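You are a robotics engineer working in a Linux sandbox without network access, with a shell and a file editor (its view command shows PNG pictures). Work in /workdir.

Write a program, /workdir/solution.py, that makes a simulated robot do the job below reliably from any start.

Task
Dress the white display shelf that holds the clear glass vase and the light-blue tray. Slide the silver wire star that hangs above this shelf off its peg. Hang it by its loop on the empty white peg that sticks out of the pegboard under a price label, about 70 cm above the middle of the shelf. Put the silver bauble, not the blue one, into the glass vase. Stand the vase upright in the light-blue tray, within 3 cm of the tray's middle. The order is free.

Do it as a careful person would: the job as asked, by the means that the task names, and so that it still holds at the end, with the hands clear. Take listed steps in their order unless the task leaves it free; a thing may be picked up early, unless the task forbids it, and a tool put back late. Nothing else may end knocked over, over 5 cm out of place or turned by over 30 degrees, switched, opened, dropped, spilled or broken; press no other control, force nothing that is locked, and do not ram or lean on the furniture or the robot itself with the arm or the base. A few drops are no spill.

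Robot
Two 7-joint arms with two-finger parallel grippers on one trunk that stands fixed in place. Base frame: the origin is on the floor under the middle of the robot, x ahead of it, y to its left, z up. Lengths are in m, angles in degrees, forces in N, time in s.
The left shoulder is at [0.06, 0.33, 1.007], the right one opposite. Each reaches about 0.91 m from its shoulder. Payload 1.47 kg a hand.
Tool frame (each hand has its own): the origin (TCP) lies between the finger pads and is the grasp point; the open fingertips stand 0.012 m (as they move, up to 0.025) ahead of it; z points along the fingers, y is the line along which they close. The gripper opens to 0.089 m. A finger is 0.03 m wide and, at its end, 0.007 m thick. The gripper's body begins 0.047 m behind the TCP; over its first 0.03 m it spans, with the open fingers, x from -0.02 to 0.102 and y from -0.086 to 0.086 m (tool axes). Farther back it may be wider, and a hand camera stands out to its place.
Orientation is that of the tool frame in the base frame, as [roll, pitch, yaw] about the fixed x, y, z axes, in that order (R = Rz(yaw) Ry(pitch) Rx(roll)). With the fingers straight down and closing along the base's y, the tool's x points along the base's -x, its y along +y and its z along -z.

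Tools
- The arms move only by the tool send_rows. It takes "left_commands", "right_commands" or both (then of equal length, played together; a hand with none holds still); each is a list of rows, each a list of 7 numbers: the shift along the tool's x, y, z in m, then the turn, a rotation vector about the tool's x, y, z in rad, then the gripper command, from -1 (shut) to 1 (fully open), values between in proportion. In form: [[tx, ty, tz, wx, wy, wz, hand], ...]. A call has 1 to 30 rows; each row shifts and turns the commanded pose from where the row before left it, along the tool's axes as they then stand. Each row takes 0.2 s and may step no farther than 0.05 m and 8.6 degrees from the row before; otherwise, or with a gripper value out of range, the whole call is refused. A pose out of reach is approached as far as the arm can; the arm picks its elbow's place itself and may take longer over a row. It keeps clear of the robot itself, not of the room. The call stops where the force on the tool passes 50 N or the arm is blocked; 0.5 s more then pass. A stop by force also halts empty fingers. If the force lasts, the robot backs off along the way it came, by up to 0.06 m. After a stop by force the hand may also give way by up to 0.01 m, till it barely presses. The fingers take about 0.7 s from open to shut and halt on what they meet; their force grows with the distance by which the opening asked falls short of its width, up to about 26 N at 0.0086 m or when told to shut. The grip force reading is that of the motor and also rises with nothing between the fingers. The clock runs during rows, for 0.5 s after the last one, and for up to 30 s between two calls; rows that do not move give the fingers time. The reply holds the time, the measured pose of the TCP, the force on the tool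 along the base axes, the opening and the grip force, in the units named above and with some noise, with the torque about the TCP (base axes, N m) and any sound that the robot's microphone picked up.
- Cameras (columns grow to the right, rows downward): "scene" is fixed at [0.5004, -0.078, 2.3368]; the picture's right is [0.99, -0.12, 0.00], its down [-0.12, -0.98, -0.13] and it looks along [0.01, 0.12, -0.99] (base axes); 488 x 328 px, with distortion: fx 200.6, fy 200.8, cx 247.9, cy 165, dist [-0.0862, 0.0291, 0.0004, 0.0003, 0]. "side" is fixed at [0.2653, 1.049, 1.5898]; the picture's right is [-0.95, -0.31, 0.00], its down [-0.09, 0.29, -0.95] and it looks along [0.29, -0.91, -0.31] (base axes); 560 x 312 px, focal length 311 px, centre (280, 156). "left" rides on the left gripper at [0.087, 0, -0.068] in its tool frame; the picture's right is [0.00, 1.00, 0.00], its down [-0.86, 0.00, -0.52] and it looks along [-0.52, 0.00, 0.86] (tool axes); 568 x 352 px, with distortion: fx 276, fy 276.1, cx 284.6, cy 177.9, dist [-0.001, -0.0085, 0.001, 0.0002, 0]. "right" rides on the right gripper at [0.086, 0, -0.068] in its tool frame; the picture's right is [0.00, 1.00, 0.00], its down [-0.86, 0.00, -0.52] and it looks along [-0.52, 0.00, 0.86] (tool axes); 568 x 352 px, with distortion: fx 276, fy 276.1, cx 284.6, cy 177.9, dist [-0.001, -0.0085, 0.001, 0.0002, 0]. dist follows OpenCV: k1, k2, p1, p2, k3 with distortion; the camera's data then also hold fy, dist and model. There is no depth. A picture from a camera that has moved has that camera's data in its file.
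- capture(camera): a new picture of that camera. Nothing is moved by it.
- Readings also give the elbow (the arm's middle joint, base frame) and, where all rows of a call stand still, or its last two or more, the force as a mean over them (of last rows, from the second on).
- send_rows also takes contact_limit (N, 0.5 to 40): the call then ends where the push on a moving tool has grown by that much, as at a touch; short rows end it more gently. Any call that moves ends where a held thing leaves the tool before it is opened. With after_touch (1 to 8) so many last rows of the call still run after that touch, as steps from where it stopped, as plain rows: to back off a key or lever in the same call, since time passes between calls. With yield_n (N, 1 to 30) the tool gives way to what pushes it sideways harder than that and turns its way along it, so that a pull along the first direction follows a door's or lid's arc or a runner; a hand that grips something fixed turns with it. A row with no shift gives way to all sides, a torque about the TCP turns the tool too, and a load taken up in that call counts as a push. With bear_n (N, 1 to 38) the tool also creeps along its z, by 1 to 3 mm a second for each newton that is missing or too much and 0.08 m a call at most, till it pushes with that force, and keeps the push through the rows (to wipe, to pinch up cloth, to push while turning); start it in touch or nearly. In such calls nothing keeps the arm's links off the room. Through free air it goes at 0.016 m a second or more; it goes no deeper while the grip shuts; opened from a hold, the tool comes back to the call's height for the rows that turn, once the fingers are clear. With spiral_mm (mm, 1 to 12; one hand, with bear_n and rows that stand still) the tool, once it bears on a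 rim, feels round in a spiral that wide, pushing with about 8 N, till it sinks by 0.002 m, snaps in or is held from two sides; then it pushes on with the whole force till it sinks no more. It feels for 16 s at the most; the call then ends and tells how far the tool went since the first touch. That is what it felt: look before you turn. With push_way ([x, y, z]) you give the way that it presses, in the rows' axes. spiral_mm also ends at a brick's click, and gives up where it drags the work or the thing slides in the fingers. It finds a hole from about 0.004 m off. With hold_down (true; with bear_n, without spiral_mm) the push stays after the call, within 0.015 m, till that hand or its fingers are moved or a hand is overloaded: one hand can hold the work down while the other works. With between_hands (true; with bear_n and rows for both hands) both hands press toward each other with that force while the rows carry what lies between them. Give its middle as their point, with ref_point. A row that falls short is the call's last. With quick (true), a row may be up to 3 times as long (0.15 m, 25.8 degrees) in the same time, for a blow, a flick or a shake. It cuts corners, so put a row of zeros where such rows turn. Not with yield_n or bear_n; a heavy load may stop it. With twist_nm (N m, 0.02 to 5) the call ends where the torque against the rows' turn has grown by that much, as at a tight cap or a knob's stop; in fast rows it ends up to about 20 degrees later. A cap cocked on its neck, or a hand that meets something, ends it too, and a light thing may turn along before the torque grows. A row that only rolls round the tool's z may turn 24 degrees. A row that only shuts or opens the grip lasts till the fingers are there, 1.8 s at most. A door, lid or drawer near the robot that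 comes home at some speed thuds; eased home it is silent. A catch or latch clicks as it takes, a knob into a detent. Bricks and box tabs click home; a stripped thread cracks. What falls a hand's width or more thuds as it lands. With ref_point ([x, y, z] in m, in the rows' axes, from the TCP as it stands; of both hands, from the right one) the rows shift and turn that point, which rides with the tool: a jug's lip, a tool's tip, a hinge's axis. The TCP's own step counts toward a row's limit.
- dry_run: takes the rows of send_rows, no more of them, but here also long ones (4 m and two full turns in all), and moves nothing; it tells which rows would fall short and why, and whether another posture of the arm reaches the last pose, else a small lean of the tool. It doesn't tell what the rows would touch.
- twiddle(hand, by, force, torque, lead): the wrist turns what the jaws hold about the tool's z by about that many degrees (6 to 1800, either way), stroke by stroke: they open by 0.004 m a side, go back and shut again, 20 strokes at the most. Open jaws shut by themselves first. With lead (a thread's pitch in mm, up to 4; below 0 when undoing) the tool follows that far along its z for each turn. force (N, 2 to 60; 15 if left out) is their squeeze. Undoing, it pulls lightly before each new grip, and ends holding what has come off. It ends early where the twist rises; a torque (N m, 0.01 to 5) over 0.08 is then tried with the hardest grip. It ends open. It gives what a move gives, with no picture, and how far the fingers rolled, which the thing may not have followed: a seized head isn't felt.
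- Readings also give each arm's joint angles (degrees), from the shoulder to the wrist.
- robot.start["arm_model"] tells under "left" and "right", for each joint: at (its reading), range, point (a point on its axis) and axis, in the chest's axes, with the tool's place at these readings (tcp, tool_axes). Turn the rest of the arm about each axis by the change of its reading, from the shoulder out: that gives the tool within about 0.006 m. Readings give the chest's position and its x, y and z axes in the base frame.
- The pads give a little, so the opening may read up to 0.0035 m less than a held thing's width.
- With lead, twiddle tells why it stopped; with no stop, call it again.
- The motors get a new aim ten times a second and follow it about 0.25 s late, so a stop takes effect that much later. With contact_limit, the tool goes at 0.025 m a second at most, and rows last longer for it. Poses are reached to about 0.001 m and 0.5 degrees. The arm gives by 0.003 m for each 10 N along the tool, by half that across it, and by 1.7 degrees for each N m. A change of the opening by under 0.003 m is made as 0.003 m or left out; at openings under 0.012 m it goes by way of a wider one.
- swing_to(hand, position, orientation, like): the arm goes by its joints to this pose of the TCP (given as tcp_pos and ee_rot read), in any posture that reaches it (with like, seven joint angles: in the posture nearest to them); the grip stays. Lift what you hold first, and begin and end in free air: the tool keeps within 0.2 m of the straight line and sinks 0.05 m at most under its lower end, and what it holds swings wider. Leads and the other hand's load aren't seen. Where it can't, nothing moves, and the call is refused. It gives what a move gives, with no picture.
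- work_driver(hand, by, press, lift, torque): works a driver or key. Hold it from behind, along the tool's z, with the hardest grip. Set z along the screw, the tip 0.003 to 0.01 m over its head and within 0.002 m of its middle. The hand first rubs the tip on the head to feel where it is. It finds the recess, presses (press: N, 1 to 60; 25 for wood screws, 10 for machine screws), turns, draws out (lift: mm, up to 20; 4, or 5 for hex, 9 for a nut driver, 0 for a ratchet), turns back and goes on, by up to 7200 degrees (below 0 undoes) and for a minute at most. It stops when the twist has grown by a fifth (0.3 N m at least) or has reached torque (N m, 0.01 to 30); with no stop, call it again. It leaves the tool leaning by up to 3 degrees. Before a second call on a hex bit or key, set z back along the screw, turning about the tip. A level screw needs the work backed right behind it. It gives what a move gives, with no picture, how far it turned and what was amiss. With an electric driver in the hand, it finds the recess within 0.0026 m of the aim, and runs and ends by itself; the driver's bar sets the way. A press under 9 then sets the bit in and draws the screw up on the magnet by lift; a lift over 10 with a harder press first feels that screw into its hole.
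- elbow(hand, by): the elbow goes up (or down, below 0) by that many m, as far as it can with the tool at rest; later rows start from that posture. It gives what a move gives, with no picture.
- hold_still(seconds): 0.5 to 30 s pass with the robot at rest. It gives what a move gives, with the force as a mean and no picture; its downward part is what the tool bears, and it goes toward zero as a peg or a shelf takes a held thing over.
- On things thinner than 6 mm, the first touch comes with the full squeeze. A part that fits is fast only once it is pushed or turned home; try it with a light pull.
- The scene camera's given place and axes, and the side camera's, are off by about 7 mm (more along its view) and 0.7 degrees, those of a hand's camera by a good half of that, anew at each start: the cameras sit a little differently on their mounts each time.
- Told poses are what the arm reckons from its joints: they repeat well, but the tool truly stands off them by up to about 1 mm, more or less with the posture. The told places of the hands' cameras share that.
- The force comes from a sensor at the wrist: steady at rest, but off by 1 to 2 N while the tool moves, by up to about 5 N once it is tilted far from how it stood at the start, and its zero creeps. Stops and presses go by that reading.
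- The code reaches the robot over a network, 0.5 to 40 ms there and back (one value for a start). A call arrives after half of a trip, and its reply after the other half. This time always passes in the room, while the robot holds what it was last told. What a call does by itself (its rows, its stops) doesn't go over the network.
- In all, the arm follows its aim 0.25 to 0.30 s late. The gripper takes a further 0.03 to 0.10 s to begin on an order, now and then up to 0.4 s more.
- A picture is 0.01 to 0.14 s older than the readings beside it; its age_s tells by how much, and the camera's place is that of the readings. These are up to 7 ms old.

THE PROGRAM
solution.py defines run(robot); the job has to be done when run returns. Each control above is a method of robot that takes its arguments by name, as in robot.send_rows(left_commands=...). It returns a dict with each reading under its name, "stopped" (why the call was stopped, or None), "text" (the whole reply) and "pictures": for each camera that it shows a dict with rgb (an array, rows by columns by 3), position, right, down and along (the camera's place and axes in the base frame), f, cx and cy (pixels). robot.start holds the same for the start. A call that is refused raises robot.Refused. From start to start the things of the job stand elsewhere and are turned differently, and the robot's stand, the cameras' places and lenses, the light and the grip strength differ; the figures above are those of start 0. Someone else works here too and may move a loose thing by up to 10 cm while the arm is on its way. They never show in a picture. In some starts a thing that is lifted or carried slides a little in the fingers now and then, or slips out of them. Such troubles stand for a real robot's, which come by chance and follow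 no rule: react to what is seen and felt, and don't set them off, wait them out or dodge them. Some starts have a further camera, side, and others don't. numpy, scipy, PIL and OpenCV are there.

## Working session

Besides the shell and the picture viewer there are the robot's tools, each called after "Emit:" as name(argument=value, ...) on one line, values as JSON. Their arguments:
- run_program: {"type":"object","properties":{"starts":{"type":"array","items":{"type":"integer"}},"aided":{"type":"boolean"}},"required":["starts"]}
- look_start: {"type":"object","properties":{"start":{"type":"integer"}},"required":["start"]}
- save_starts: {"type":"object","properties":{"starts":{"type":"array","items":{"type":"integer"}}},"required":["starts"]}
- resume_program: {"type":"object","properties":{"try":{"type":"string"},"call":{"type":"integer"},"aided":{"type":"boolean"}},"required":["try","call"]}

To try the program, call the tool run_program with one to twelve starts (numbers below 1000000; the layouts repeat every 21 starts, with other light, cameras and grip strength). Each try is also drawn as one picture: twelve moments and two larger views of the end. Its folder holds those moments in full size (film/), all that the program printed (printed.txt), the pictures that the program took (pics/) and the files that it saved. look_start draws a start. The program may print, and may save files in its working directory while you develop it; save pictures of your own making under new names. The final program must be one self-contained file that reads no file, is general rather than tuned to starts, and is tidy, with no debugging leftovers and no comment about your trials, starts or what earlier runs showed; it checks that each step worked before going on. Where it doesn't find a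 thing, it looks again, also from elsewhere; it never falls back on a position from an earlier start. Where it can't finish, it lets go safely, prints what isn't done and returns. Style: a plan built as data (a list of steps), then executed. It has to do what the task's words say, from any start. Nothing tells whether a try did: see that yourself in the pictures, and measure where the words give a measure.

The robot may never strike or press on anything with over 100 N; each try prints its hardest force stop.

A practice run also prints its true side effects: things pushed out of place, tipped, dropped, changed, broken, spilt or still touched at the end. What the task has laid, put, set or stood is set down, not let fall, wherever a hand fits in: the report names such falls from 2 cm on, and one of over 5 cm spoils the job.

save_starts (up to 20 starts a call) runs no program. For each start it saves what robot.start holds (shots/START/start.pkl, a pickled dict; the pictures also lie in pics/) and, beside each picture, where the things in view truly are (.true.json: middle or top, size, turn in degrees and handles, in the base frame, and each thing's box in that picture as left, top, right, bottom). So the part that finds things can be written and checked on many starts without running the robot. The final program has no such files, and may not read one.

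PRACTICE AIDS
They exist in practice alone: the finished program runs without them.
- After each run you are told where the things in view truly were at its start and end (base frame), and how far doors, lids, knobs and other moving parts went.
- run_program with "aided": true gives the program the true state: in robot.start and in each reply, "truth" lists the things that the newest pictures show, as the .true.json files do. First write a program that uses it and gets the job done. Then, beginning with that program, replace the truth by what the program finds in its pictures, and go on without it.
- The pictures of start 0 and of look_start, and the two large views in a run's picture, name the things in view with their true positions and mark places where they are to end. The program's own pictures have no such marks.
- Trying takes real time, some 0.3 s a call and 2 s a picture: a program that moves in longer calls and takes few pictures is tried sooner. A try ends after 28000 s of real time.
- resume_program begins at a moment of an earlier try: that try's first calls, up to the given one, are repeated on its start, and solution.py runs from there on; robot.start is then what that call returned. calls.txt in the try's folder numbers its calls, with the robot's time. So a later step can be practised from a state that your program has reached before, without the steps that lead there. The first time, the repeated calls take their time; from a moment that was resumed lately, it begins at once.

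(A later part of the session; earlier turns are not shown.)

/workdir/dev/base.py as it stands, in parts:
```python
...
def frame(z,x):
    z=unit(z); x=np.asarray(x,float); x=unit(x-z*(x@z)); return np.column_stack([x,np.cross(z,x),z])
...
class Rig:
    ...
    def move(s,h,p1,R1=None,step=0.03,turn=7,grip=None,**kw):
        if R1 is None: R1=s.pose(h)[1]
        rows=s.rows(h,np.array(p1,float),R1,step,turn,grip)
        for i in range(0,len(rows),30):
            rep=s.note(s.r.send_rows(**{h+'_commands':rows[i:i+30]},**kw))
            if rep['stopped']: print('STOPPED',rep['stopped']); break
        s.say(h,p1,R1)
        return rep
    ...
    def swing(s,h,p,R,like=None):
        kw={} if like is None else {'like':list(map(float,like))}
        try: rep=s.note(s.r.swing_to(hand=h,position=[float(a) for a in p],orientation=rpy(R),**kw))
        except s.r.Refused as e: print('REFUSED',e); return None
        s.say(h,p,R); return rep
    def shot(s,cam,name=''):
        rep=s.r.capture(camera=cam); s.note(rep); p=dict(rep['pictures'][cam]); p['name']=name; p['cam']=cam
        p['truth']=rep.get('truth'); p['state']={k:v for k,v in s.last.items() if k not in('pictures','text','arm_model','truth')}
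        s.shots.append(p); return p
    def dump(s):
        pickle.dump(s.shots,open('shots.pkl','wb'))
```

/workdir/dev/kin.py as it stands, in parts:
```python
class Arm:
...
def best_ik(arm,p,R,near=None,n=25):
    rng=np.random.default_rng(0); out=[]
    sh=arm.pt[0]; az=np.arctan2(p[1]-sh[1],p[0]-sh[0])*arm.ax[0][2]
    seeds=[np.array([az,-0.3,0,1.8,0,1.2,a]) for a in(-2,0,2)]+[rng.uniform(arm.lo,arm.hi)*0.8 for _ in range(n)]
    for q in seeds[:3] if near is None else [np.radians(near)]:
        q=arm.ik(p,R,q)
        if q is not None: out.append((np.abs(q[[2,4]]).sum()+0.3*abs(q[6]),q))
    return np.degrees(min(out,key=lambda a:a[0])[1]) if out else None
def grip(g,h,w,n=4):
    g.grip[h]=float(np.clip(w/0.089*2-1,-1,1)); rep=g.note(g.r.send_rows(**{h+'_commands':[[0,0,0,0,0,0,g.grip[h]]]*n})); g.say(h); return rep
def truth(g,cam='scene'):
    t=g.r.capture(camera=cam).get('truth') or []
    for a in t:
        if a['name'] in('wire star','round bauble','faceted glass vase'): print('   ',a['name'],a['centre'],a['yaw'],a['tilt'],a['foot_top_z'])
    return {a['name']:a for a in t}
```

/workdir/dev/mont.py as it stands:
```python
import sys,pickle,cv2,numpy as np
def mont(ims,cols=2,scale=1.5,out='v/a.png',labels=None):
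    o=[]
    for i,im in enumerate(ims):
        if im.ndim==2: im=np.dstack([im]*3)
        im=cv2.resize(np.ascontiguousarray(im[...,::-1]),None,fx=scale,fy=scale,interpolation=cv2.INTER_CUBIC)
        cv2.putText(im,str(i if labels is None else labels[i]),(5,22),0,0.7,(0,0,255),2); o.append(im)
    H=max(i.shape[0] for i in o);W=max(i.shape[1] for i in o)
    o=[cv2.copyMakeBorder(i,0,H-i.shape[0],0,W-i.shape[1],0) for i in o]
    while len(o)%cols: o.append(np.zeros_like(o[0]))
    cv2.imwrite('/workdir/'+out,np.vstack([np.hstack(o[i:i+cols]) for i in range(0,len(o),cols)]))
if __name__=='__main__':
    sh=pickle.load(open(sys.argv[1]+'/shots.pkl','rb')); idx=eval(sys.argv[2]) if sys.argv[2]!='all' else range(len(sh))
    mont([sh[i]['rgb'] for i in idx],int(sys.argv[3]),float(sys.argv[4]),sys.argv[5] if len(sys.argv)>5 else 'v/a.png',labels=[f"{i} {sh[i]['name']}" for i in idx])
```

Emit:
run_program(starts=[0], aided=true)

```text
start 0: the program ran to its end; ended at 54 s after 46 calls; force stops 0; side effects: bauble was pushed out of place; picture: runs/005_start0/film.png
truly, at the start (base frame, m): wire star middle [0.596, 0.384, 1.275], turned -90.0 degrees; picture peg top [0.69, -0.011, 1.458], turned -90.0 degrees; round bauble middle [0.59, 0.142, 0.797], turned 109.0 degrees; vase top [0.557, -0.455, 0.772], turned 169.0 degrees; faceted glass vase middle [0.557, -0.455, 0.904], turned 169.0 degrees; weighing tray floor top [0.599, -0.022, 0.762], turned 7.0 degrees
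truly, at the end (base frame, m): wire star middle [0.596, 0.384, 1.275], turned -90.0 degrees; picture peg top [0.69, -0.011, 1.458], turned -90.0 degrees; round bauble middle [0.654, 0.1, 0.785], turned 17.0 degrees; vase top [0.6, -0.022, 0.774], turned 169.0 degrees; faceted glass vase middle [0.6, -0.022, 0.906], turned 169.0 degrees; weighing tray floor top [0.599, -0.022, 0.762], turned 7.0 degrees; small glitter penguin middle [0.624, -0.663, 1.138], turned -60.0 degrees; weighing tray middle [0.599, -0.022, 0.766], turned 7.0 degrees
01, 0.05, -0.03] w 0.0 16.8  err 0.0007 0.1
    wire star [0.596, 0.384, 1.275] -90.0 1 [1.052, 1.498]
    round bauble [0.654, 0.1, 0.785] 17.0 130 [0.729, 0.841]
    faceted glass vase [0.6, -0.022, 0.906] 169.0 0 [0.762, 1.051]
    round bauble [0.558, 0.303, 0.785] 129.0 130 [0.733, 0.837]
left t 47.8 [ 0.5974 -0.0204  1.1172] [-180.0, -46.9, -37.0] q [67.8, 3.0, -35.3, 111.0, 12.9, 20.1, -13.9] F [0.5, -0.1, 0.0] T [0.02, 0.07, -0.03] w 0.0 17.2  err 0.0007 0.2
left t 49.6 [ 0.5974 -0.0198  1.0877] [-180.0, -46.9, -36.9] q [66.7, 4.5, -33.9, 114.3, 17.4, 15.7, -17.7] F [0.8, 0.1, 0.1] T [0.01, 0.1, -0.05] w 0.0 16.6  err 0.0004 0.1
    wire star [0.596, 0.384, 1.275] -90.0 1 [1.052, 1.498]
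    round bauble [0.654, 0.1, 0.785] 17.0 130 [0.729, 0.841]
    faceted glass vase [0.6, -0.022, 0.906] 169.0 0 [0.762, 1.051]
    round bauble [0.558, 0.303, 0.785] 129.0 130 [0.733, 0.837]
left t 52.4 [ 0.5974 -0.0198  1.0877] [-180.0, -46.9, -36.9] q [66.8, 4.5, -33.9, 114.3, 17.4, 15.7, -17.7] F [0.6, 0.0, 0.0] T [0.0, 0.07, -0.04] w 0.0753 0.0 
clock: 52.4
left_tcp_pos: [0.5974, -0.0198, 1.0877]
left_ee_rot: [-180.0, -46.9, -36.9]
left_force: [0.6, 0.0, 0.0]
left_mean force: [0.61, 0.1, 0.03]
left_ft_torque: [0.0, 0.07, -0.04]
left_gripper_width: 0.0753
left_grasp_force: 0.0
left_joint angles: [66.8, 4.5, -33.9, 114.3, 17.4, 15.7, -17.7]
left_elbow: [0.113, 0.281, 1.2963]
right_tcp_pos: [0.451, -0.4004, 1.15]
right_ee_rot: [-161.0, 0.0, -71.0]
right_force: [0.0, 0.0, 0.3]
right_mean force: [0.02, 0.04, 0.1]
right_ft_torque: [-0.01, 0.03, 0.0]
right_gripper_width: 0.0301
right_grasp_force: 0.1
right_joint angles: [1.8, -28.3, -13.1, 118.4, 3.2, 72.7, 59.9]
right_elbow: [-0.033, -0.3448, 1.2892]
left joints allow a turn about the tool's z of: [160.0, -220.0]
chest position: [0.0, -0.0002, 1.0067]
chest axes: [[1.0, 0.0, 0.0], [0.0, 1.0, 0.0], [0.0, 0.0, 1.0]]
    wire star [0.596, 0.384, 1.275] -90.0 1 [1.052, 1.498]
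    round bauble [0.654, 0.1, 0.785] 17.0 130 [0.729, 0.841]
    faceted glass vase [0.6, -0.022, 0.906] 169.0 0 [0.762, 1.051]
    round bauble [0.558, 0.303, 0.785] 129.0 130 [0.733, 0.837]
left t 53.8 [0.5382 0.0243 1.1557] [-179.9, -47.2, -36.9] q [66.2, -15.3, -31.8, 121.4, -10.6, 24.8, 2.8] F [0.3, 0.2, 0.1] T [-0.01, 0.05, -0.04] w 0.0753 0.1  err 0.0005 0.2
    wire star [0.596, 0.384, 1.275] -90.0 1 [1.052, 1.498]
    round bauble [0.654, 0.1, 0.785] 17.0 130 [0.729, 0.841]
    faceted glass vase [0.6, -0.022, 0.906] 169.0 0 [0.762, 1.051]
```

```bash
cd /workdir; grep -v -e "wire star" -e "^left_" -e "^right_" -e "^chest" runs/005_start0/printed.txt | head -52 | cut -c1-220; grep "mean force" runs/005_start0/printed.txt | head -2; python3 dev/mont.py runs/005_start0 "[0,1,3,5,6,7,8,9,12]" 3 1.0
```

```text
tool x [ 3.25568154e-01 -9.45518576e-01 -1.38777878e-17]
[-19.24104659  -3.47776018   1.28974076 101.41931717  12.27130137
  67.22923121  49.77345403]
right t 4.7 [ 0.5695 -0.4507  1.1166] [-161.3, -0.1, -71.1] q [-10.0, -3.4, -7.5, 101.4, 11.4, 67.1, 50.5] F [0.1, 0.2, 0.0] T [-0.04, 0.02, -0.01] w 0.0887 0.0  err 0.0005 0.2
right t 6.5 [ 0.5694 -0.4508  1.1172] [-161.3, -0.1, -71.1] q [-10.0, -3.5, -7.5, 101.4, 11.4, 67.2, 50.4] F [-0.1, -0.1, 0.2] T [0.01, 0.0, 0.01] w 0.0295 0.0 
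right t 10.3 [ 0.5939 -0.4421  1.0413] [-161.3, -0.1, -71.0] q [-9.0, 1.0, -6.6, 108.8, 12.8, 55.3, 49.5] F [0.2, -0.2, 0.2] T [0.02, 0.03, 0.01] w 0.0295 0.1  err 0.0002 0.2
right t 12.5 [ 0.5938 -0.4425  1.0407] [-161.0, 0.1, -71.1] q [-9.1, 0.9, -6.6, 108.9, 13.2, 55.1, 49.3] F [-1.3, 1.0, 0.4] T [0.04, 0.06, -0.05] w 0.0031 24.1 
    round bauble [0.59, 0.142, 0.797] 109.0 0 [0.76, 0.835]
    faceted glass vase [0.558, -0.455, 0.905] 169.0 0 [0.76, 1.049]
right t 14.5 [ 0.5941 -0.442   1.0712] [-160.8, 0.0, -71.0] q [-9.1, 0.2, -6.7, 105.0, 12.6, 59.4, 50.3] F [0.1, 0.0, -9.4] T [0.12, -0.33, 0.0] w 0.0031 23.8  err 0.0004 0.3
clock: 16.0
    round bauble [0.59, 0.142, 0.797] 109.0 0 [0.76, 0.835]
    faceted glass vase [0.559, -0.454, 0.934] 169.0 1 [0.789, 1.08]
right t 21.8 [ 0.6344 -0.0091  1.0712] [-161.3, -0.1, -70.7] q [20.7, 22.2, 12.6, 77.3, -9.9, 62.9, 105.5] F [0.0, -0.2, -9.4] T [0.13, -0.32, 0.0] w 0.0031 23.3  err 0.0015 0.4
    round bauble [0.59, 0.142, 0.797] 109.0 0 [0.76, 0.835]
    faceted glass vase [0.599, -0.022, 0.935] 169.0 0 [0.79, 1.08]
    round bauble [0.579, 0.23, 0.797] -90.0 0 [0.76, 0.835]
STOPPED stopped in row 9 (right hand): the force on the tool changed by as much as was asked; the commanded pose now lies on the row's line, as far along as the tool got
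right t 24.5 [ 0.6352 -0.0097  1.0432] [-161.2, 0.1, -71.2] q [20.6, 22.1, 12.2, 82.0, -10.0, 58.2, 106.3] F [0.5, -0.3, -7.0] T [0.04, -0.29, 0.03] w 0.0031 23.6  err 0.0058 0.2
    round bauble [0.59, 0.142, 0.797] 109.0 0 [0.76, 0.835]
    faceted glass vase [0.599, -0.022, 0.907] 169.0 0 [0.762, 1.051]
    round bauble [0.579, 0.23, 0.797] -90.0 0 [0.76, 0.835]
right t 26.9 [ 0.6348 -0.0096  1.0429] [-161.2, 0.1, -71.2] q [20.6, 22.1, 12.2, 82.1, -10.0, 58.2, 106.3] F [0.0, -0.2, 0.3] T [0.02, 0.02, 0.01] w 0.0301 0.0 
right t 28.8 [ 0.611  -0.0175  1.1179] [-160.9, 0.0, -71.0] q [20.9, 17.3, 12.5, 76.8, -8.6, 67.9, 105.3] F [0.2, -0.1, 0.4] T [0.01, 0.05, 0.01] w 0.0301 0.1  err 0.0011 0.2
    round bauble [0.59, 0.142, 0.797] 109.0 0 [0.76, 0.835]
    faceted glass vase [0.6, -0.022, 0.906] 169.0 0 [0.762, 1.051]
    round bauble [0.579, 0.23, 0.797] -90.0 0 [0.76, 0.835]
right t 32.2 [ 0.4506 -0.4007  1.1499] [-160.9, 0.1, -71.0] q [1.9, -28.4, -13.2, 118.5, 3.3, 72.7, 59.7] F [-0.1, 0.0, 0.1] T [-0.01, 0.0, 0.0] w 0.0301 0.2  err 0.0009 0.2
left t 33.7 [0.3298 0.3301 1.0991] [-179.9, -0.1, 179.8] q [82.3, -66.9, -37.1, 125.2, -36.6, 112.0, -129.9] F [-0.1, 0.5, 0.2] T [-0.05, -0.01, 0.0] w 0.0887 0.1  err 0.0009 0.1
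[ 29.4754518  -49.75241146 -26.72078908 171.0653802   14.03090745
  14.47052082 -45.39845166]
left t 36.4 [0.4204 0.2494 0.9805] [-179.9, -46.9, -36.8] q [29.6, -49.6, -26.7, 171.0, 13.4, 14.3, -44.6] F [0.6, -0.7, 0.3] T [0.07, 0.09, 0.0] w 0.0887 0.1  err 0.0009 0.2
left t 38.4 [0.5374 0.1815 0.8512] [179.7, -47.2, -36.9] q [119.5, -35.4, -104.4, 152.2, 16.8, -25.2, -56.0] F [0.6, 0.1, 0.1] T [0.0, 0.08, -0.05] w 0.0887 0.0  err 0.0002 0.4
STOPPED stopped in row 5 (left hand): the force on the tool changed by as much as was asked; the commanded pose now lies on the row's line, as far along as the tool got
left t 40.8 [0.5583 0.1644 0.827 ] [-179.7, -46.9, -37.4] q [132.0, -39.7, -114.0, 146.5, 18.1, -28.3, -58.2] F [0.6, -0.2, 0.2] T [0.04, 0.1, -0.03] w 0.0887 0.1  err 0.0486 0.4
left t 43.2 [0.5576 0.166  0.8258] [-179.8, -46.9, -37.0] q [131.9, -39.9, -114.1, 146.6, 18.1, -28.6, -58.2] F [0.6, -0.1, 0.2] T [0.03, 0.09, -0.04] w 0.0 16.6 
    round bauble [0.633, 0.113, 0.791] 67.0 82 [0.744, 0.838]
    faceted glass vase [0.6, -0.022, 0.906] 169.0 0 [0.762, 1.051]
    round bauble [0.558, 0.303, 0.785] 129.0 130 [0.733, 0.837]
left t 45.9 [0.5898 0.1422 1.1106] [-179.9, -46.9, -37.0] q [63.9, -16.4, -43.8, 126.3, 9.4, 21.2, -27.7] F [0.5, 0.0, 0.0] T [0.01, 0.05, -0.03] w 0.0 16.8  err 0.0007 0.1
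    round bauble [0.654, 0.1, 0.785] 17.0 130 [0.729, 0.841]
    faceted glass vase [0.6, -0.022, 0.906] 169.0 0 [0.762, 1.051]
    round bauble [0.558, 0.303, 0.785] 129.0 130 [0.733, 0.837]
left t 47.8 [ 0.5974 -0.0204  1.1172] [-180.0, -46.9, -37.0] q [67.8, 3.0, -35.3, 111.0, 12.9, 20.1, -13.9] F [0.5, -0.1, 0.0] T [0.02, 0.07, -0.03] w 0.0 17.2  err 0.0007 0.2
left t 49.6 [ 0.5974 -0.0198  1.0877] [-180.0, -46.9, -36.9] q [66.7, 4.5, -33.9, 114.3, 17.4, 15.7, -17.7] F [0.8, 0.1, 0.1] T [0.01, 0.1, -0.05] w 0.0 16.6  err 0.0004 0.1
    round bauble [0.654, 0.1, 0.785] 17.0 130 [0.729, 0.841]
    faceted glass vase [0.6, -0.022, 0.906] 169.0 0 [0.762, 1.051]
    round bauble [0.558, 0.303, 0.785] 129.0 130 [0.733, 0.837]
left t 52.4 [ 0.5974 -0.0198  1.0877] [-180.0, -46.9, -36.9] q [66.8, 4.5, -33.9, 114.3, 17.4, 15.7, -17.7] F [0.6, 0.0, 0.0] T [0.0, 0.07, -0.04] w 0.0753 0.0 
clock: 52.4
left joints allow a turn about the tool's z of: [160.0, -220.0]
    round bauble [0.654, 0.1, 0.785] 17.0 130 [0.729, 0.841]
left_mean force: [-0.07, 0.16, -0.02]
right_mean force: [0.09, -0.09, -9.5]
```

View /workdir/v/a.png

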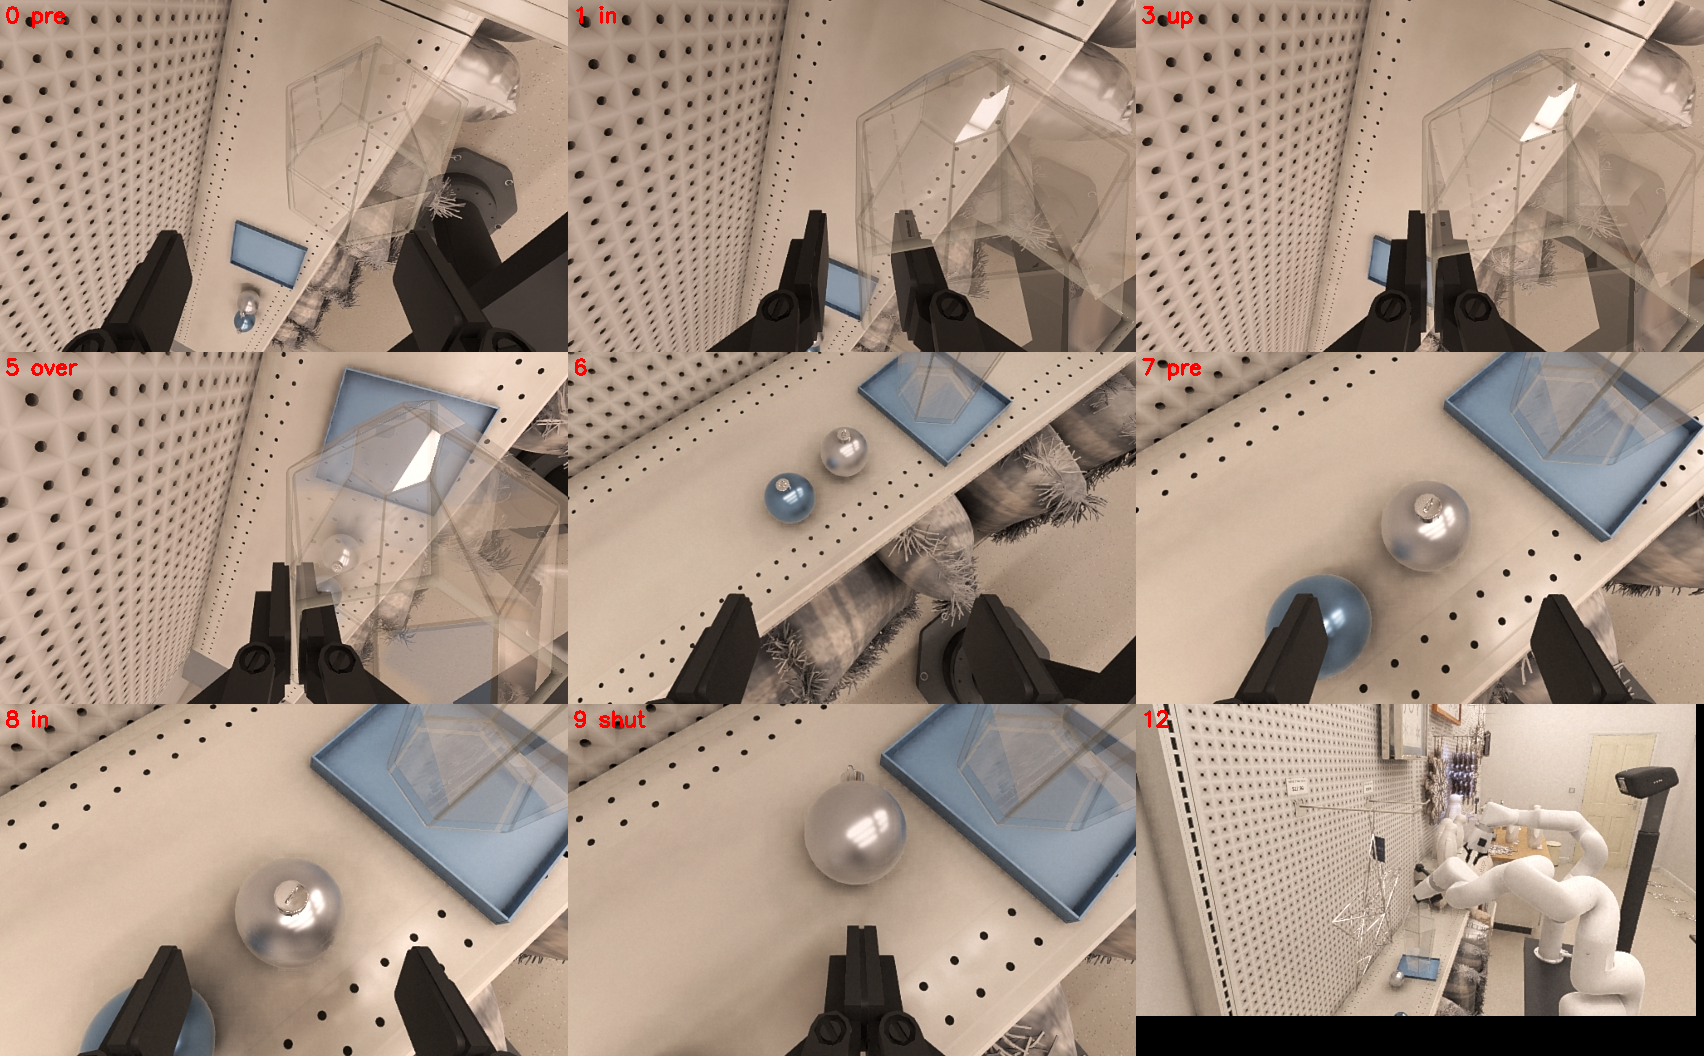

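```bash
cd /workdir; cat > dev/e4.py <<'E'
def run(robot):
    g=Rig(robot); A={h:Arm(robot.start,h) for h in('left','right')}
    T={a['name']:a for a in robot.start['truth']}
    V=np.array(T['faceted glass vase']['centre']); B=np.array(T['round bauble']['centre']); B[2]=0.79
    R=frame([0.25,0.35,-0.9],[-0.7,0.6,0]); R=frame([0.25,0.3,-0.9],[-0.3,1,0]); z=R[:,2]
    p=B-0.2*z; q=best_ik(A['right'],p,R); print(q)
    g.move('right',[0.4,-0.2,1.25]); g.move('left',[0.25,0.5,1.25])
    g.swing('right',p,R,q); g.shot('right')
    g.move('right',B-0.008*z,R,step=0.015); g.shot('right','in')
    grip(g,'right',0,6); truth(g); g.shot('right','shut')
    g.move('right',B+[0,0,0.33],R); print(robot.hold_still(seconds=1)['right_mean force']); truth(g)
    R=frame([0.3,-0.1,-0.9],[0,1,0]); z=R[:,2]
    p=np.array([V[0],V[1],1.049+0.018])-0.008*z
    g.move('right',p+[0,0,0.04],R); g.shot('right','over'); g.move('right',p,R,step=0.005,contact_limit=3); truth(g); g.shot('right','low')
    print([l for l in grip(g,'right',0.075,8)['text'].split('\n') if 'left' not in l and 'right' not in l]); truth(g); g.shot('right','done')
    g.move('right',p-0.1*z,R); truth(g); g.shot('right')
    # star
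    F=frame([1,0,0],[0,0,-1]); P=np.array([0.596,0.3833,1.272])
    g.move('left',[0.3,0.384,1.28],F); g.move('left',P-[0.1,0,0],F); grip(g,'left',0.02); g.shot('left','pre')
    g.move('left',P-[0.02,0,0],F,step=0.005); truth(g); g.shot('left','in1')
    g.move('left',P-[0.005,0,0],F,step=0.003); truth(g); g.shot('left','in2')
    grip(g,'left',0,6); truth(g); g.shot('left','shut'); print(robot.hold_still(seconds=1)['left_mean force'])
    g.move('left',P+[-0.005,0,0.015],F,step=0.003); truth(g); print(robot.hold_still(seconds=1)['left_mean force']); g.shot('left','up'); g.shot('side')
    g.move('left',P+[-0.10,0,0.015],F,step=0.01); truth(g)
    g.move('left',P+[-0.13,0,0.035],F,step=0.005); truth(g)
    g.move('left',P+[-0.16,0,0.035],F,step=0.01); truth(g); g.shot('left','off'); g.shot('side')
    Q=np.array([0.562,-0.011,1.272-0.0305])
    g.move('left',Q+[-0.04,0,0.03],F,step=0.02); truth(g); g.shot('side')
    g.move('left',Q+[-0.005,0,0.03],F,step=0.005); truth(g)
    g.move('left',Q+[0.02,0,0.014],F,step=0.005); truth(g)
    g.move('left',Q+[0.10,0,0.014],F,step=0.01); truth(g); g.shot('side')
    for k in range(9):
        g.move('left',Q+[0.10,0,0.012-0.002*k],F,step=0.002); print(robot.hold_still(seconds=0.5)['left_mean force'])
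    truth(g); grip(g,'left',0.02); truth(g)
    g.move('left',Q+[0.0,0,-0.004],F,step=0.01); truth(g); g.shot('left','end')
    g.dump()
E
cat dev/base.py dev/kin.py dev/e4.py > solution.py
```

```text
(no output)
```

Emit:
run_program(starts=[0], aided=true)

```text
start 0: the program ran to its end; ended at 94 s after 91 calls; force stops 0; side effects: none; picture: runs/006_start0/film.png
truly, at the start (base frame, m): wire star middle [0.596, 0.384, 1.275], turned -90.0 degrees; picture peg top [0.69, -0.011, 1.458], turned -90.0 degrees; round bauble middle [0.59, 0.142, 0.797], turned 109.0 degrees; vase top [0.557, -0.455, 0.772], turned 169.0 degrees; faceted glass vase middle [0.557, -0.455, 0.904], turned 169.0 degrees; weighing tray floor top [0.599, -0.022, 0.762], turned 7.0 degrees
truly, at the end (base frame, m): wire star middle [0.596, 0.384, 1.275], turned -90.0 degrees; picture peg top [0.69, -0.011, 1.458], turned -90.0 degrees; round bauble middle [0.576, -0.445, 0.807], turned 82.0 degrees; vase top [0.557, -0.455, 0.772], turned 169.0 degrees; faceted glass vase middle [0.557, -0.455, 0.904], turned 169.0 degrees; weighing tray floor top [0.599, -0.022, 0.762], turned 7.0 degrees; small glitter penguin middle [0.624, -0.663, 1.138], turned -60.0 degrees; small glitter penguin middle [0.691, -0.814, 1.138], turned -80.0 degrees
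6 [ 0.6617 -0.0113  1.2514] [72.9, 90.0, 72.7] q [155.6, -62.8, -74.2, 102.1, -148.9, 83.6, -98.3] F [1.1, -1.0, -0.3] T [0.0, -0.04, 0.16] w 0.0 20.9  err 0.0004 0.2
[0.92, -1.05, -0.37]
left t 77.3 [ 0.662  -0.0112  1.2492] [86.0, 90.0, 86.4] q [155.8, -62.6, -74.6, 102.1, -149.0, 84.2, -97.9] F [1.0, -1.2, -0.1] T [0.01, -0.01, 0.19] w 0.0 20.7  err 0.0004 0.4
[1.05, -1.11, -0.2]
left t 79.1 [ 0.6615 -0.0109  1.2477] [79.8, 90.0, 79.7] q [155.3, -62.8, -74.5, 102.6, -149.0, 83.6, -97.8] F [0.6, -1.0, -0.5] T [0.01, -0.06, 0.16] w 0.0 21.1  err 0.0005 0.1
[0.98, -1.11, -0.42]
left t 81.1 [ 0.663  -0.0106  1.2455] [-90.6, 90.0, -90.7] q [155.3, -62.8, -74.8, 102.6, -149.1, 83.5, -97.5] F [0.7, -1.2, -0.4] T [0.0, -0.06, 0.19] w 0.0 21.5  err 0.0011 0.1
[0.95, -1.18, -0.29]
left t 83.1 [ 0.6619 -0.0104  1.2435] [-92.3, 90.0, -92.4] q [155.1, -62.8, -74.8, 103.1, -149.1, 83.6, -97.2] F [1.1, -0.9, 0.0] T [0.0, 0.0, 0.15] w 0.0 21.0  err 0.0006 0.1
[0.95, -0.99, -0.19]
left t 85.1 [ 0.6617 -0.0119  1.2412] [-98.7, 90.0, -98.3] q [155.6, -62.6, -75.3, 102.9, -149.2, 84.3, -96.8] F [1.0, -1.0, -0.3] T [0.0, -0.05, 0.15] w 0.0 21.2  err 0.0010 0.4
[1.02, -1.0, -0.38]
left t 86.8 [ 0.6616 -0.0105  1.2401] [84.3, 90.0, 84.2] q [154.9, -62.8, -75.1, 103.4, -149.2, 83.6, -96.8] F [0.9, -1.1, -0.3] T [0.0, -0.04, 0.18] w 0.0 20.7  err 0.0009 0.1
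[0.78, -1.11, -0.36]
left t 88.8 [ 0.6626 -0.0111  1.2374] [-89.5, 90.0, -89.7] q [155.0, -62.8, -75.4, 103.5, -149.3, 83.6, -96.5] F [1.0, -0.9, -0.3] T [0.01, -0.04, 0.15] w 0.0 20.9  err 0.0006 0.2
[0.95, -1.0, -0.27]
    wire star [0.596, 0.384, 1.275] -90.0 1 [1.052, 1.498]
    round bauble [0.576, -0.445, 0.807] 82.0 49 [0.759, 0.855]
    faceted glass vase [0.557, -0.455, 0.904] 169.0 0 [0.76, 1.049]
left t 91.4 [ 0.6626 -0.0111  1.2375] [-91.2, 90.0, -91.3] q [155.0, -62.8, -75.4, 103.5, -149.3, 83.6, -96.5] F [1.0, -1.0, -0.4] T [0.01, -0.05, 0.16] w 0.0201 0.0 
    wire star [0.596, 0.384, 1.275] -90.0 1 [1.052, 1.498]
    round bauble [0.576, -0.445, 0.807] 82.0 49 [0.759, 0.855]
    faceted glass vase [0.557, -0.455, 0.904] 169.0 0 [0.76, 1.049]
left t 94.2 [ 0.5618 -0.0106  1.2377] [-114.8, 90.0, -115.0] q [150.0, -60.7, -66.7, 120.0, -143.8, 97.0, -93.2] F [0.8, -0.8, -0.3] T [0.01, -0.05, 0.11] w 0.0201 0.0  err 0.0005 0.2
    wire star [0.596, 0.384, 1.275] -90.0 1 [1.052, 1.498]
    round bauble [0.576, -0.445, 0.807] 82.0 49 [0.759, 0.855]
    faceted glass vase [0.557, -0.455, 0.904] 169.0 0 [0.76, 1.049]
```

```bash
cd /workdir; head -75 runs/006_start0/printed.txt | awk '!s[$0]++' | sed 's/T \[[^]]*\]//' | cut -c1-200 | head -36; python3 dev/mont.py runs/006_start0 "[2,4,5,7,8,10]" 3 1.0
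```

```text
[ 36.63904275  15.63486503   3.29854977 104.41168473   5.47409859
  37.01464478 -72.99757078]
right t 1.8 [ 0.4006 -0.1996  1.2501] [-179.9, 0.0, 179.9] q [66.4, -14.3, -34.6, 80.4, -8.7, 111.3, -150.5] F [-0.1, -0.2, 0.2]  w 0.0887 0.0  err 0.0007 0.1
left t 3.8 [0.2493 0.4999 1.2501] [-179.8, 0.1, 179.7] q [78.1, -63.3, -24.7, 88.3, -41.0, 145.3, -149.6] F [-0.1, 0.0, 0.1]  w 0.0887 0.2  err 0.0007 0.2
right t 6.0 [0.5389 0.0814 0.9736] [159.7, -11.9, 111.1] q [36.3, 15.7, 3.7, 104.4, 5.2, 37.1, -72.8] F [0.1, 0.1, -0.1]  w 0.0887 0.2  err 0.0006 0.1
right t 9.2 [0.5888 0.1404 0.7974] [159.7, -11.9, 111.1] q [37.7, 44.5, 4.2, 90.1, 2.8, 22.4, -71.2] F [-0.1, 0.0, 0.4]  w 0.0887 0.1  err 0.0012 0.1
right t 11.4 [0.5883 0.1396 0.7972] [159.7, -11.9, 111.1] q [37.6, 44.4, 4.3, 90.3, 2.8, 22.3, -71.2] F [0.1, -0.2, 0.1]  w 0.0595 25.9 
    wire star [0.596, 0.384, 1.275] -90.0 1 [1.052, 1.498]
    round bauble [0.591, 0.142, 0.797] 109.0 0 [0.76, 0.835]
    faceted glass vase [0.557, -0.455, 0.904] 169.0 0 [0.76, 1.049]
    round bauble [0.579, 0.23, 0.797] -90.0 0 [0.76, 0.835]
right t 14.4 [0.5899 0.1421 1.12  ] [159.7, -11.9, 111.1] q [37.1, 33.4, 6.2, 54.1, 0.1, 69.5, -67.4] F [0.0, -0.1, 0.2]  w 0.0595 26.0  err 0.0001 0.1
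[-0.1, 0.02, -0.05]
    round bauble [0.592, 0.145, 1.119] 109.0 0 [1.082, 1.157]
right t 20.5 [ 0.5542 -0.4539  1.1139] [161.3, 5.7, 88.1] q [9.5, -9.9, -20.9, 109.2, -6.5, 60.8, -98.4] F [0.3, 0.3, 0.2]  w 0.0595 25.7  err 0.0008 0.2
STOPPED stopped in row 8 (right hand): the force on the tool changed by as much as was asked; the commanded pose now lies on the row's line, as far along as the tool got
right t 22.9 [ 0.5547 -0.454   1.0778] [161.3, 5.7, 88.1] q [9.3, -9.8, -21.0, 114.9, -6.8, 55.0, -98.1] F [0.9, 0.0, 0.7]  w 0.0595 25.5  err 0.0033 0.2
    round bauble [0.557, -0.453, 1.077] 86.0 18 [1.032, 1.122]
right t 25.3 [ 0.555  -0.454   1.0779] [161.3, 5.7, 88.0] q [9.2, -9.8, -21.0, 114.9, -6.8, 54.9, -98.1] F [1.8, -0.3, 0.7]  w 0.0747 0.1 
['clock: 25.3', 'chest position: [0.0, -0.0002, 1.0067]', 'chest axes: [[1.0, 0.0, 0.0], [0.0, 1.0, 0.0], [0.0, 0.0, 1.0]]', 'heard: thud']
    round bauble [0.575, -0.445, 0.808] 82.0 48 [0.76, 0.856]
    faceted glass vase [0.555, -0.454, 0.905] 169.0 1 [0.759, 1.051]
right t 26.7 [ 0.523  -0.4432  1.168 ] [161.6, 5.7, 88.2] q [9.5, -14.9, -18.7, 104.7, -8.2, 70.5, -97.0] F [0.2, -0.2, -0.1]  w 0.0747 0.0  err 0.0010 0.2
    round bauble [0.576, -0.445, 0.807] 82.0 49 [0.759, 0.855]
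left t 29.9 [0.2992 0.3839 1.2799] [-51.9, 89.9, -51.9] q [102.6, -115.8, 7.2, 160.1, -92.4, 101.1, -136.5] F [0.9, -1.5, -0.7]  w 0.0887 0.1  err 0.0008 0.1
left t 31.4 [0.3735 0.3835 1.2778] [-154.2, 89.6, -154.4] q [171.8, -115.6, 13.6, 165.1, -157.8, 140.2, -175.2] F [1.0, -0.9, 0.0]  w 0.0887 0.1  err 0.1226 0.4
left t 33.3 [0.3736 0.3837 1.2778] [-155.8, 89.7, -155.9] q [171.6, -115.7, 13.5, 165.1, -157.8, 140.1, -175.1] F [0.8, -1.1, 0.2]  w 0.0195 0.0 
left t 35.3 [0.381  0.383  1.2807] [-171.9, 89.3, -172.1] q [170.9, -116.0, 12.6, 163.8, -157.8, 138.8, -174.6] F [0.6, -0.9, -0.2]  w 0.0195 0.0  err 0.1952 0.7
left t 38.8 [0.3955 0.3828 1.2853] [178.9, 88.2, 178.7] q [170.5, -116.1, 11.0, 161.4, -159.1, 137.3, -175.0] F [0.9, -1.0, -0.3]  w 0.0195 0.1  err 0.1960 1.8
left t 40.8 [0.3954 0.3828 1.285 ] [-175.3, 88.2, -175.4] q [170.5, -116.1, 11.1, 161.4, -159.0, 137.4, -174.8] F [0.9, -1.2, -0.2]  w 0.0 21.0 
[0.98, -0.94, -0.26]
left t 45.9 [0.4095 0.3829 1.2903] [-178.8, 87.2, -178.9] q [170.1, -115.8, 9.7, 158.8, -160.1, 136.0, -175.1] F [0.9, -0.8, 0.0]  w 0.0 21.2  err 0.1815 2.8
[0.83, -0.86, -0.17]
left t 48.2 [0.4126 0.3824 1.2916] [-178.7, 87.2, -178.9] q [169.9, -116.0, 9.4, 158.4, -160.2, 135.3, -174.9] F [1.0, -1.0, -0.3]  w 0.0 20.9  err 0.0835 2.8
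left t 49.2 [0.4161 0.3823 1.2943] [-178.7, 87.2, -178.8] q [169.6, -115.9, 8.9, 157.7, -160.3, 134.6, -174.8] F [1.0, -0.8, -0.4]  w 0.0 20.8  err 0.0515 2.8
left t 50.2 [0.4215 0.3824 1.3008] [-171.3, 87.7, -171.5] q [170.1, -115.7, 8.6, 156.4, -161.4, 133.2, -175.3] F [0.8, -0.9, -0.5]  w 0.0 21.1  err 0.0158 2.3
```

View /workdir/v/a.png

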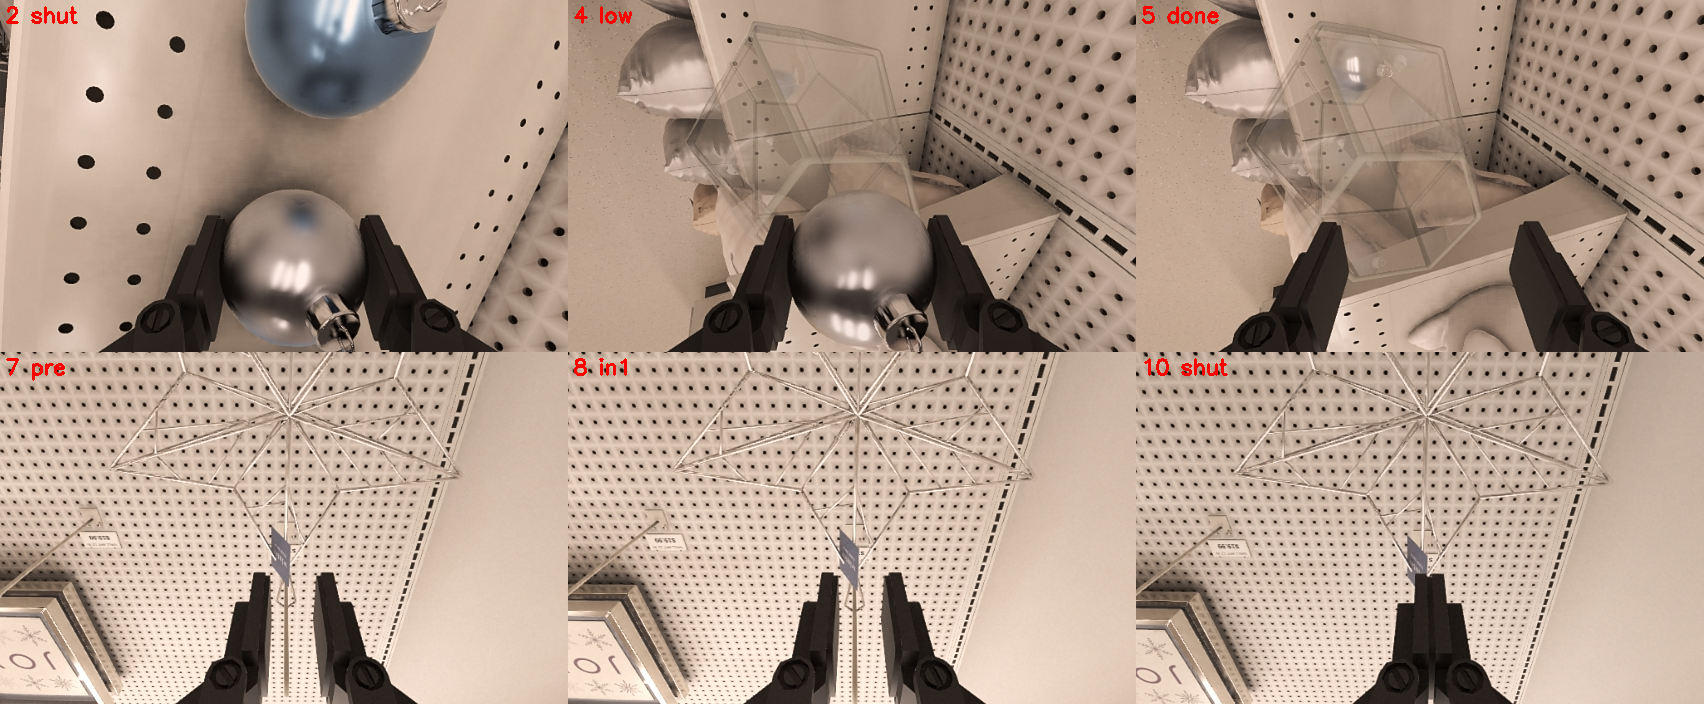

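```bash
cd /workdir/dev; cat > arm.py <<'E'
class Arm:
    """Kinematics of one arm, for many postures at once (radians)."""

    def __init__(self, start, hand):
        model = start["arm_model"][hand]
        chest = np.array(start["chest axes"], float).T
        origin = np.array(start["chest position"], float)
        self.q0 = np.radians(model["at"])
        self.low, self.high = np.radians(model["range"]).T
        self.points = np.array(model["point"]) @ chest.T + origin
        self.axes = unit(np.array(model["axis"])) @ chest.T
        self.tcp = chest @ np.array(model["tcp"]) + origin
        self.rot = Rot.from_matrix(chest @ np.array(model["tool_axes"]).T).as_matrix()
        self.skew = np.cross(np.eye(3)[None], self.axes[:, None])
        self.shoulder = self.points[0]

    def forward(self, q):
        """Tool position and rotation, and each joint's point and axis."""
        d = (np.atleast_2d(q) - self.q0)[..., None, None]
        turn = np.eye(3) + np.sin(d) * self.skew + (1 - np.cos(d)) * (self.skew @ self.skew)
        n = len(turn)
        R, t = np.tile(np.eye(3), (n, 1, 1)), np.zeros((n, 3))
        points, axes = np.empty((n, 7, 3)), np.empty((n, 7, 3))
        for j in range(7):
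            points[:, j], axes[:, j] = R @ self.points[j] + t, R @ self.axes[j]
            R = R @ turn[:, j]
            t = points[:, j] - R @ self.points[j]
        return R @ self.tcp + t, R @ self.rot, points, axes

    def solve(self, p, R, q, rounds=30, ease=0.0):
        """Postures near q that reach the poses, and which of them do."""
        q = np.array(np.atleast_2d(q), float)
        middle, half = (self.high + self.low) / 2, (self.high - self.low) / 2
        for k in range(rounds + 1):
            tcp, rot, points, axes = self.forward(q)
            turn = Rot.from_matrix(R @ rot.transpose(0, 2, 1)).as_rotvec()
            error = np.hstack([p - tcp, 0.3 * turn])
            reached = np.abs(error).max(1) < 5e-4
            easing = ease and k < rounds - 5
            if k == rounds or (reached.all() and not easing):
                return q, reached
            J = np.concatenate([np.cross(axes, tcp[:, None] - points), 0.3 * axes], 2)
            Jt = J.transpose(0, 2, 1)
            pull = -ease * ((q - middle) / half) ** 5 * bool(easing)
            rest = error[..., None] - Jt @ pull[..., None]
            step = pull + (J @ np.linalg.solve(Jt @ J + 1e-4 * np.eye(6), rest))[..., 0]
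            step *= np.minimum(1, 0.5 / (np.abs(step).max(1, keepdims=True) + 1e-9))
            q = np.clip(q + step, self.low + 0.03, self.high - 0.03)

    def slack(self, q):
        """How far the tightest joint is from its limit."""
        return np.minimum(q - self.low, self.high - q).min(-1)
E
cat > hdr.py <<'E'
import sys; sys.path.insert(0,'/workdir/dev')
import numpy as np, pickle, time, cv2
from scipy.spatial.transform import Rotation as Rot
np.set_printoptions(precision=3,suppress=True,linewidth=200)
def unit(v):
    v=np.asarray(v,float); return v/np.linalg.norm(v,axis=-1,keepdims=True)
def frame(z,x):
    z=unit(z); x=np.asarray(x,float); x=unit(x-z*(x@z)); return np.column_stack([x,np.cross(z,x),z])
exec(open('/workdir/dev/arm.py').read())
st=pickle.load(open('/workdir/shots/0/start.pkl','rb')); A={h:Arm(st,h) for h in('left','right')}
E
cat > t8.py <<'E'
from hdr import *
import re,ast
for run in ['003','004','005','006']:
    last={}
    for l in open(f'runs/{run}_start0/printed.txt'):
        m=re.match(r'(left|right) t \S+ \[(.*?)\] (\[.*?\]) q (\[.*?\])',l)
        if not m: continue
        h=m[1]; p=np.array(m[2].split(),float); R=Rot.from_euler('xyz',ast.literal_eval(m[3]),degrees=True); q=np.radians(ast.literal_eval(m[4]))
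        if h in last:
            p0,R0,q0=last[h]; qq=q0
            if np.linalg.norm(p-p0)>0.12:
                for t in np.linspace(0,1,21)[1:]:
                    qq,ok=A[h].solve(p0+(p-p0)*t,(R0*Rot.from_rotvec((R0.inv()*R).as_rotvec()*t)).as_matrix(),qq)
                print(run,h,np.round(np.degrees(q0)).astype(int),'->',np.round(np.degrees(q)).astype(int),'diff',np.round(np.degrees(q-qq[0])).astype(int),ok[0])
        last[h]=(p,R,q)
E
python3 t8.py
```

```text
003 left [  83 -111   -8  156  -92   82 -135] -> [  92  -89  -18  133 -104   78 -134] diff [0 0 0 0 0 0 0] True
003 left [  99  -85  -31  124 -115   71 -135] -> [  89  -93  -16  138 -102   79 -134] diff [0 0 0 0 0 0 0] True
003 left [  89  -93  -16  138 -102   79 -134] -> [  92  -27  -29   97  -97  107 -104] diff [0 0 0 0 0 0 0] True
003 left [  92  -27  -29   97  -97  107 -104] -> [ 118  -58  -33  105  -85   68 -137] diff [0 0 0 0 0 0 0] True
003 left [ 121  -19  -47   91  -90   76 -105] -> [  94  -90   -6  133  -78  108 -133] diff [0 0 0 0 0 0 0] True
003 right [ 150  -49  -98   29  -61  135 -175] -> [  86  -59  -36   99  -39  127 -140] diff [ 5 -3  1 -1 -2  3  4] True
003 right [  86  -59  -36   99  -39  127 -140] -> [  75  -83  -40  136  -64  103 -129] diff [0 0 0 0 0 0 0] True
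004 left [  75  -79  -20  128  -81   74 -137] -> [ 128  -92   13   96  -91  130 -176] diff [ 13   2  11   0 -11  12  -2] False
004 left [ 128  -92   13   96  -92  130 -175] -> [ 136  -82    1   90 -107  114 -172] diff [ 2  0  2  0 -3  2 -1] True
004 left [ 132  -79  -26  123 -139  127 -130] -> [ 148  -44  -41   87 -142  142 -126] diff [0 0 0 0 0 0 0] True
004 left [ 148  -44  -41   87 -142  142 -126] -> [ 145  -59  -31  116 -110  154  -94] diff [-13   7   0  -2  20 -11  11] True
004 left [ 145  -59  -31  116 -110  154  -94] -> [ 153  -66  -23   93 -107   99 -146] diff [-6  2 -3  0  6 -5  2] True
004 left [ 156  -59  -38   96 -123   94 -128] -> [ 122 -115  -19  151 -107   82  -53] diff [-6 -1 -3  0  2 -5  1] False
004 left [  75 -103  -32  151 -131   50   61] -> [  72  -89  -30  170 -131   83   84] diff [0 0 0 0 0 0 0] True
004 right [  0 -56  -3 131  -1  74  -3] -> [ -4 -51 -10 151  -7  31  -7] diff [0 0 0 0 0 0 0] True
004 right [ -4 -20   2 119 -19  55  15] -> [-12 -34  33 140 -48  51  61] diff [0 0 0 0 0 0 0] True
004 right [ -10  -77  -25  181 -134    6   99] -> [  24  -61  -86  134 -152  -40   91] diff [-1  4 -3  1  8 -2 -8] True
004 right [  24  -61  -86  134 -152  -40   91] -> [   2  -98 -131  169 -173   -4   36] diff [ 0  0  0  0  0  0 -1] True
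005 right [ -9   0  -7 105  13  59  50] -> [ 21  22  13  77 -10  63 106] diff [ 1  0 -1  0  1  0  0] True
005 right [ 21  17  12  77  -9  68 105] -> [  2 -28 -13 119   3  73  60] diff [-1  0  1  0  0  0  0] True
005 left [  82  -67  -37  125  -37  112 -130] -> [ 30 -50 -27 171  13  14 -45] diff [-10   6  19   1  42  -2 -28] True
005 left [ 30 -50 -27 171  13  14 -45] -> [ 120  -35 -104  152   17  -25  -56] diff [ 0  0  0  0 -1  0  1] True
005 left [ 132  -40 -114  147   18  -29  -58] -> [ 64 -16 -44 126   9  21 -28] diff [0 0 0 0 0 0 0] True
005 left [ 64 -16 -44 126   9  21 -28] -> [ 68   3 -35 111  13  20 -14] diff [-2  0  2  0  0  0  0] True
006 right [  66  -14  -35   80   -9  111 -150] -> [ 36  16   4 104   5  37 -73] diff [-30  -2  34   1 -16  -2  10] True
006 right [ 36  16   4 104   5  37 -73] -> [ 38  44   4  90   3  22 -71] diff [-1  0  1  0 -1  0  1] True
006 right [ 38  44   4  90   3  22 -71] -> [ 37  33   6  54   0  70 -67] diff [-1  0  2  0 -2  0  1] True
006 right [ 37  33   6  54   0  70 -67] -> [ 10 -10 -21 109  -6  61 -98] diff [ 1  0 -1  0  0  0  0] True
006 left [  78  -63  -25   88  -41  145 -150] -> [ 103 -116    7  160  -92  101 -136] diff [13 -2  6  0 -4 11  0] False
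006 left [ 172 -116    6  157 -166  133 -175] -> [ 143  -84  -45  137 -148  109 -114] diff [-20  19  -4  -2  25  -9  22] True
006 left [ 143  -84  -45  137 -148  109 -114] -> [ 152  -64  -66  116 -146   96  -98] diff [-6 13 -4 -1 12 -6 10] True
```

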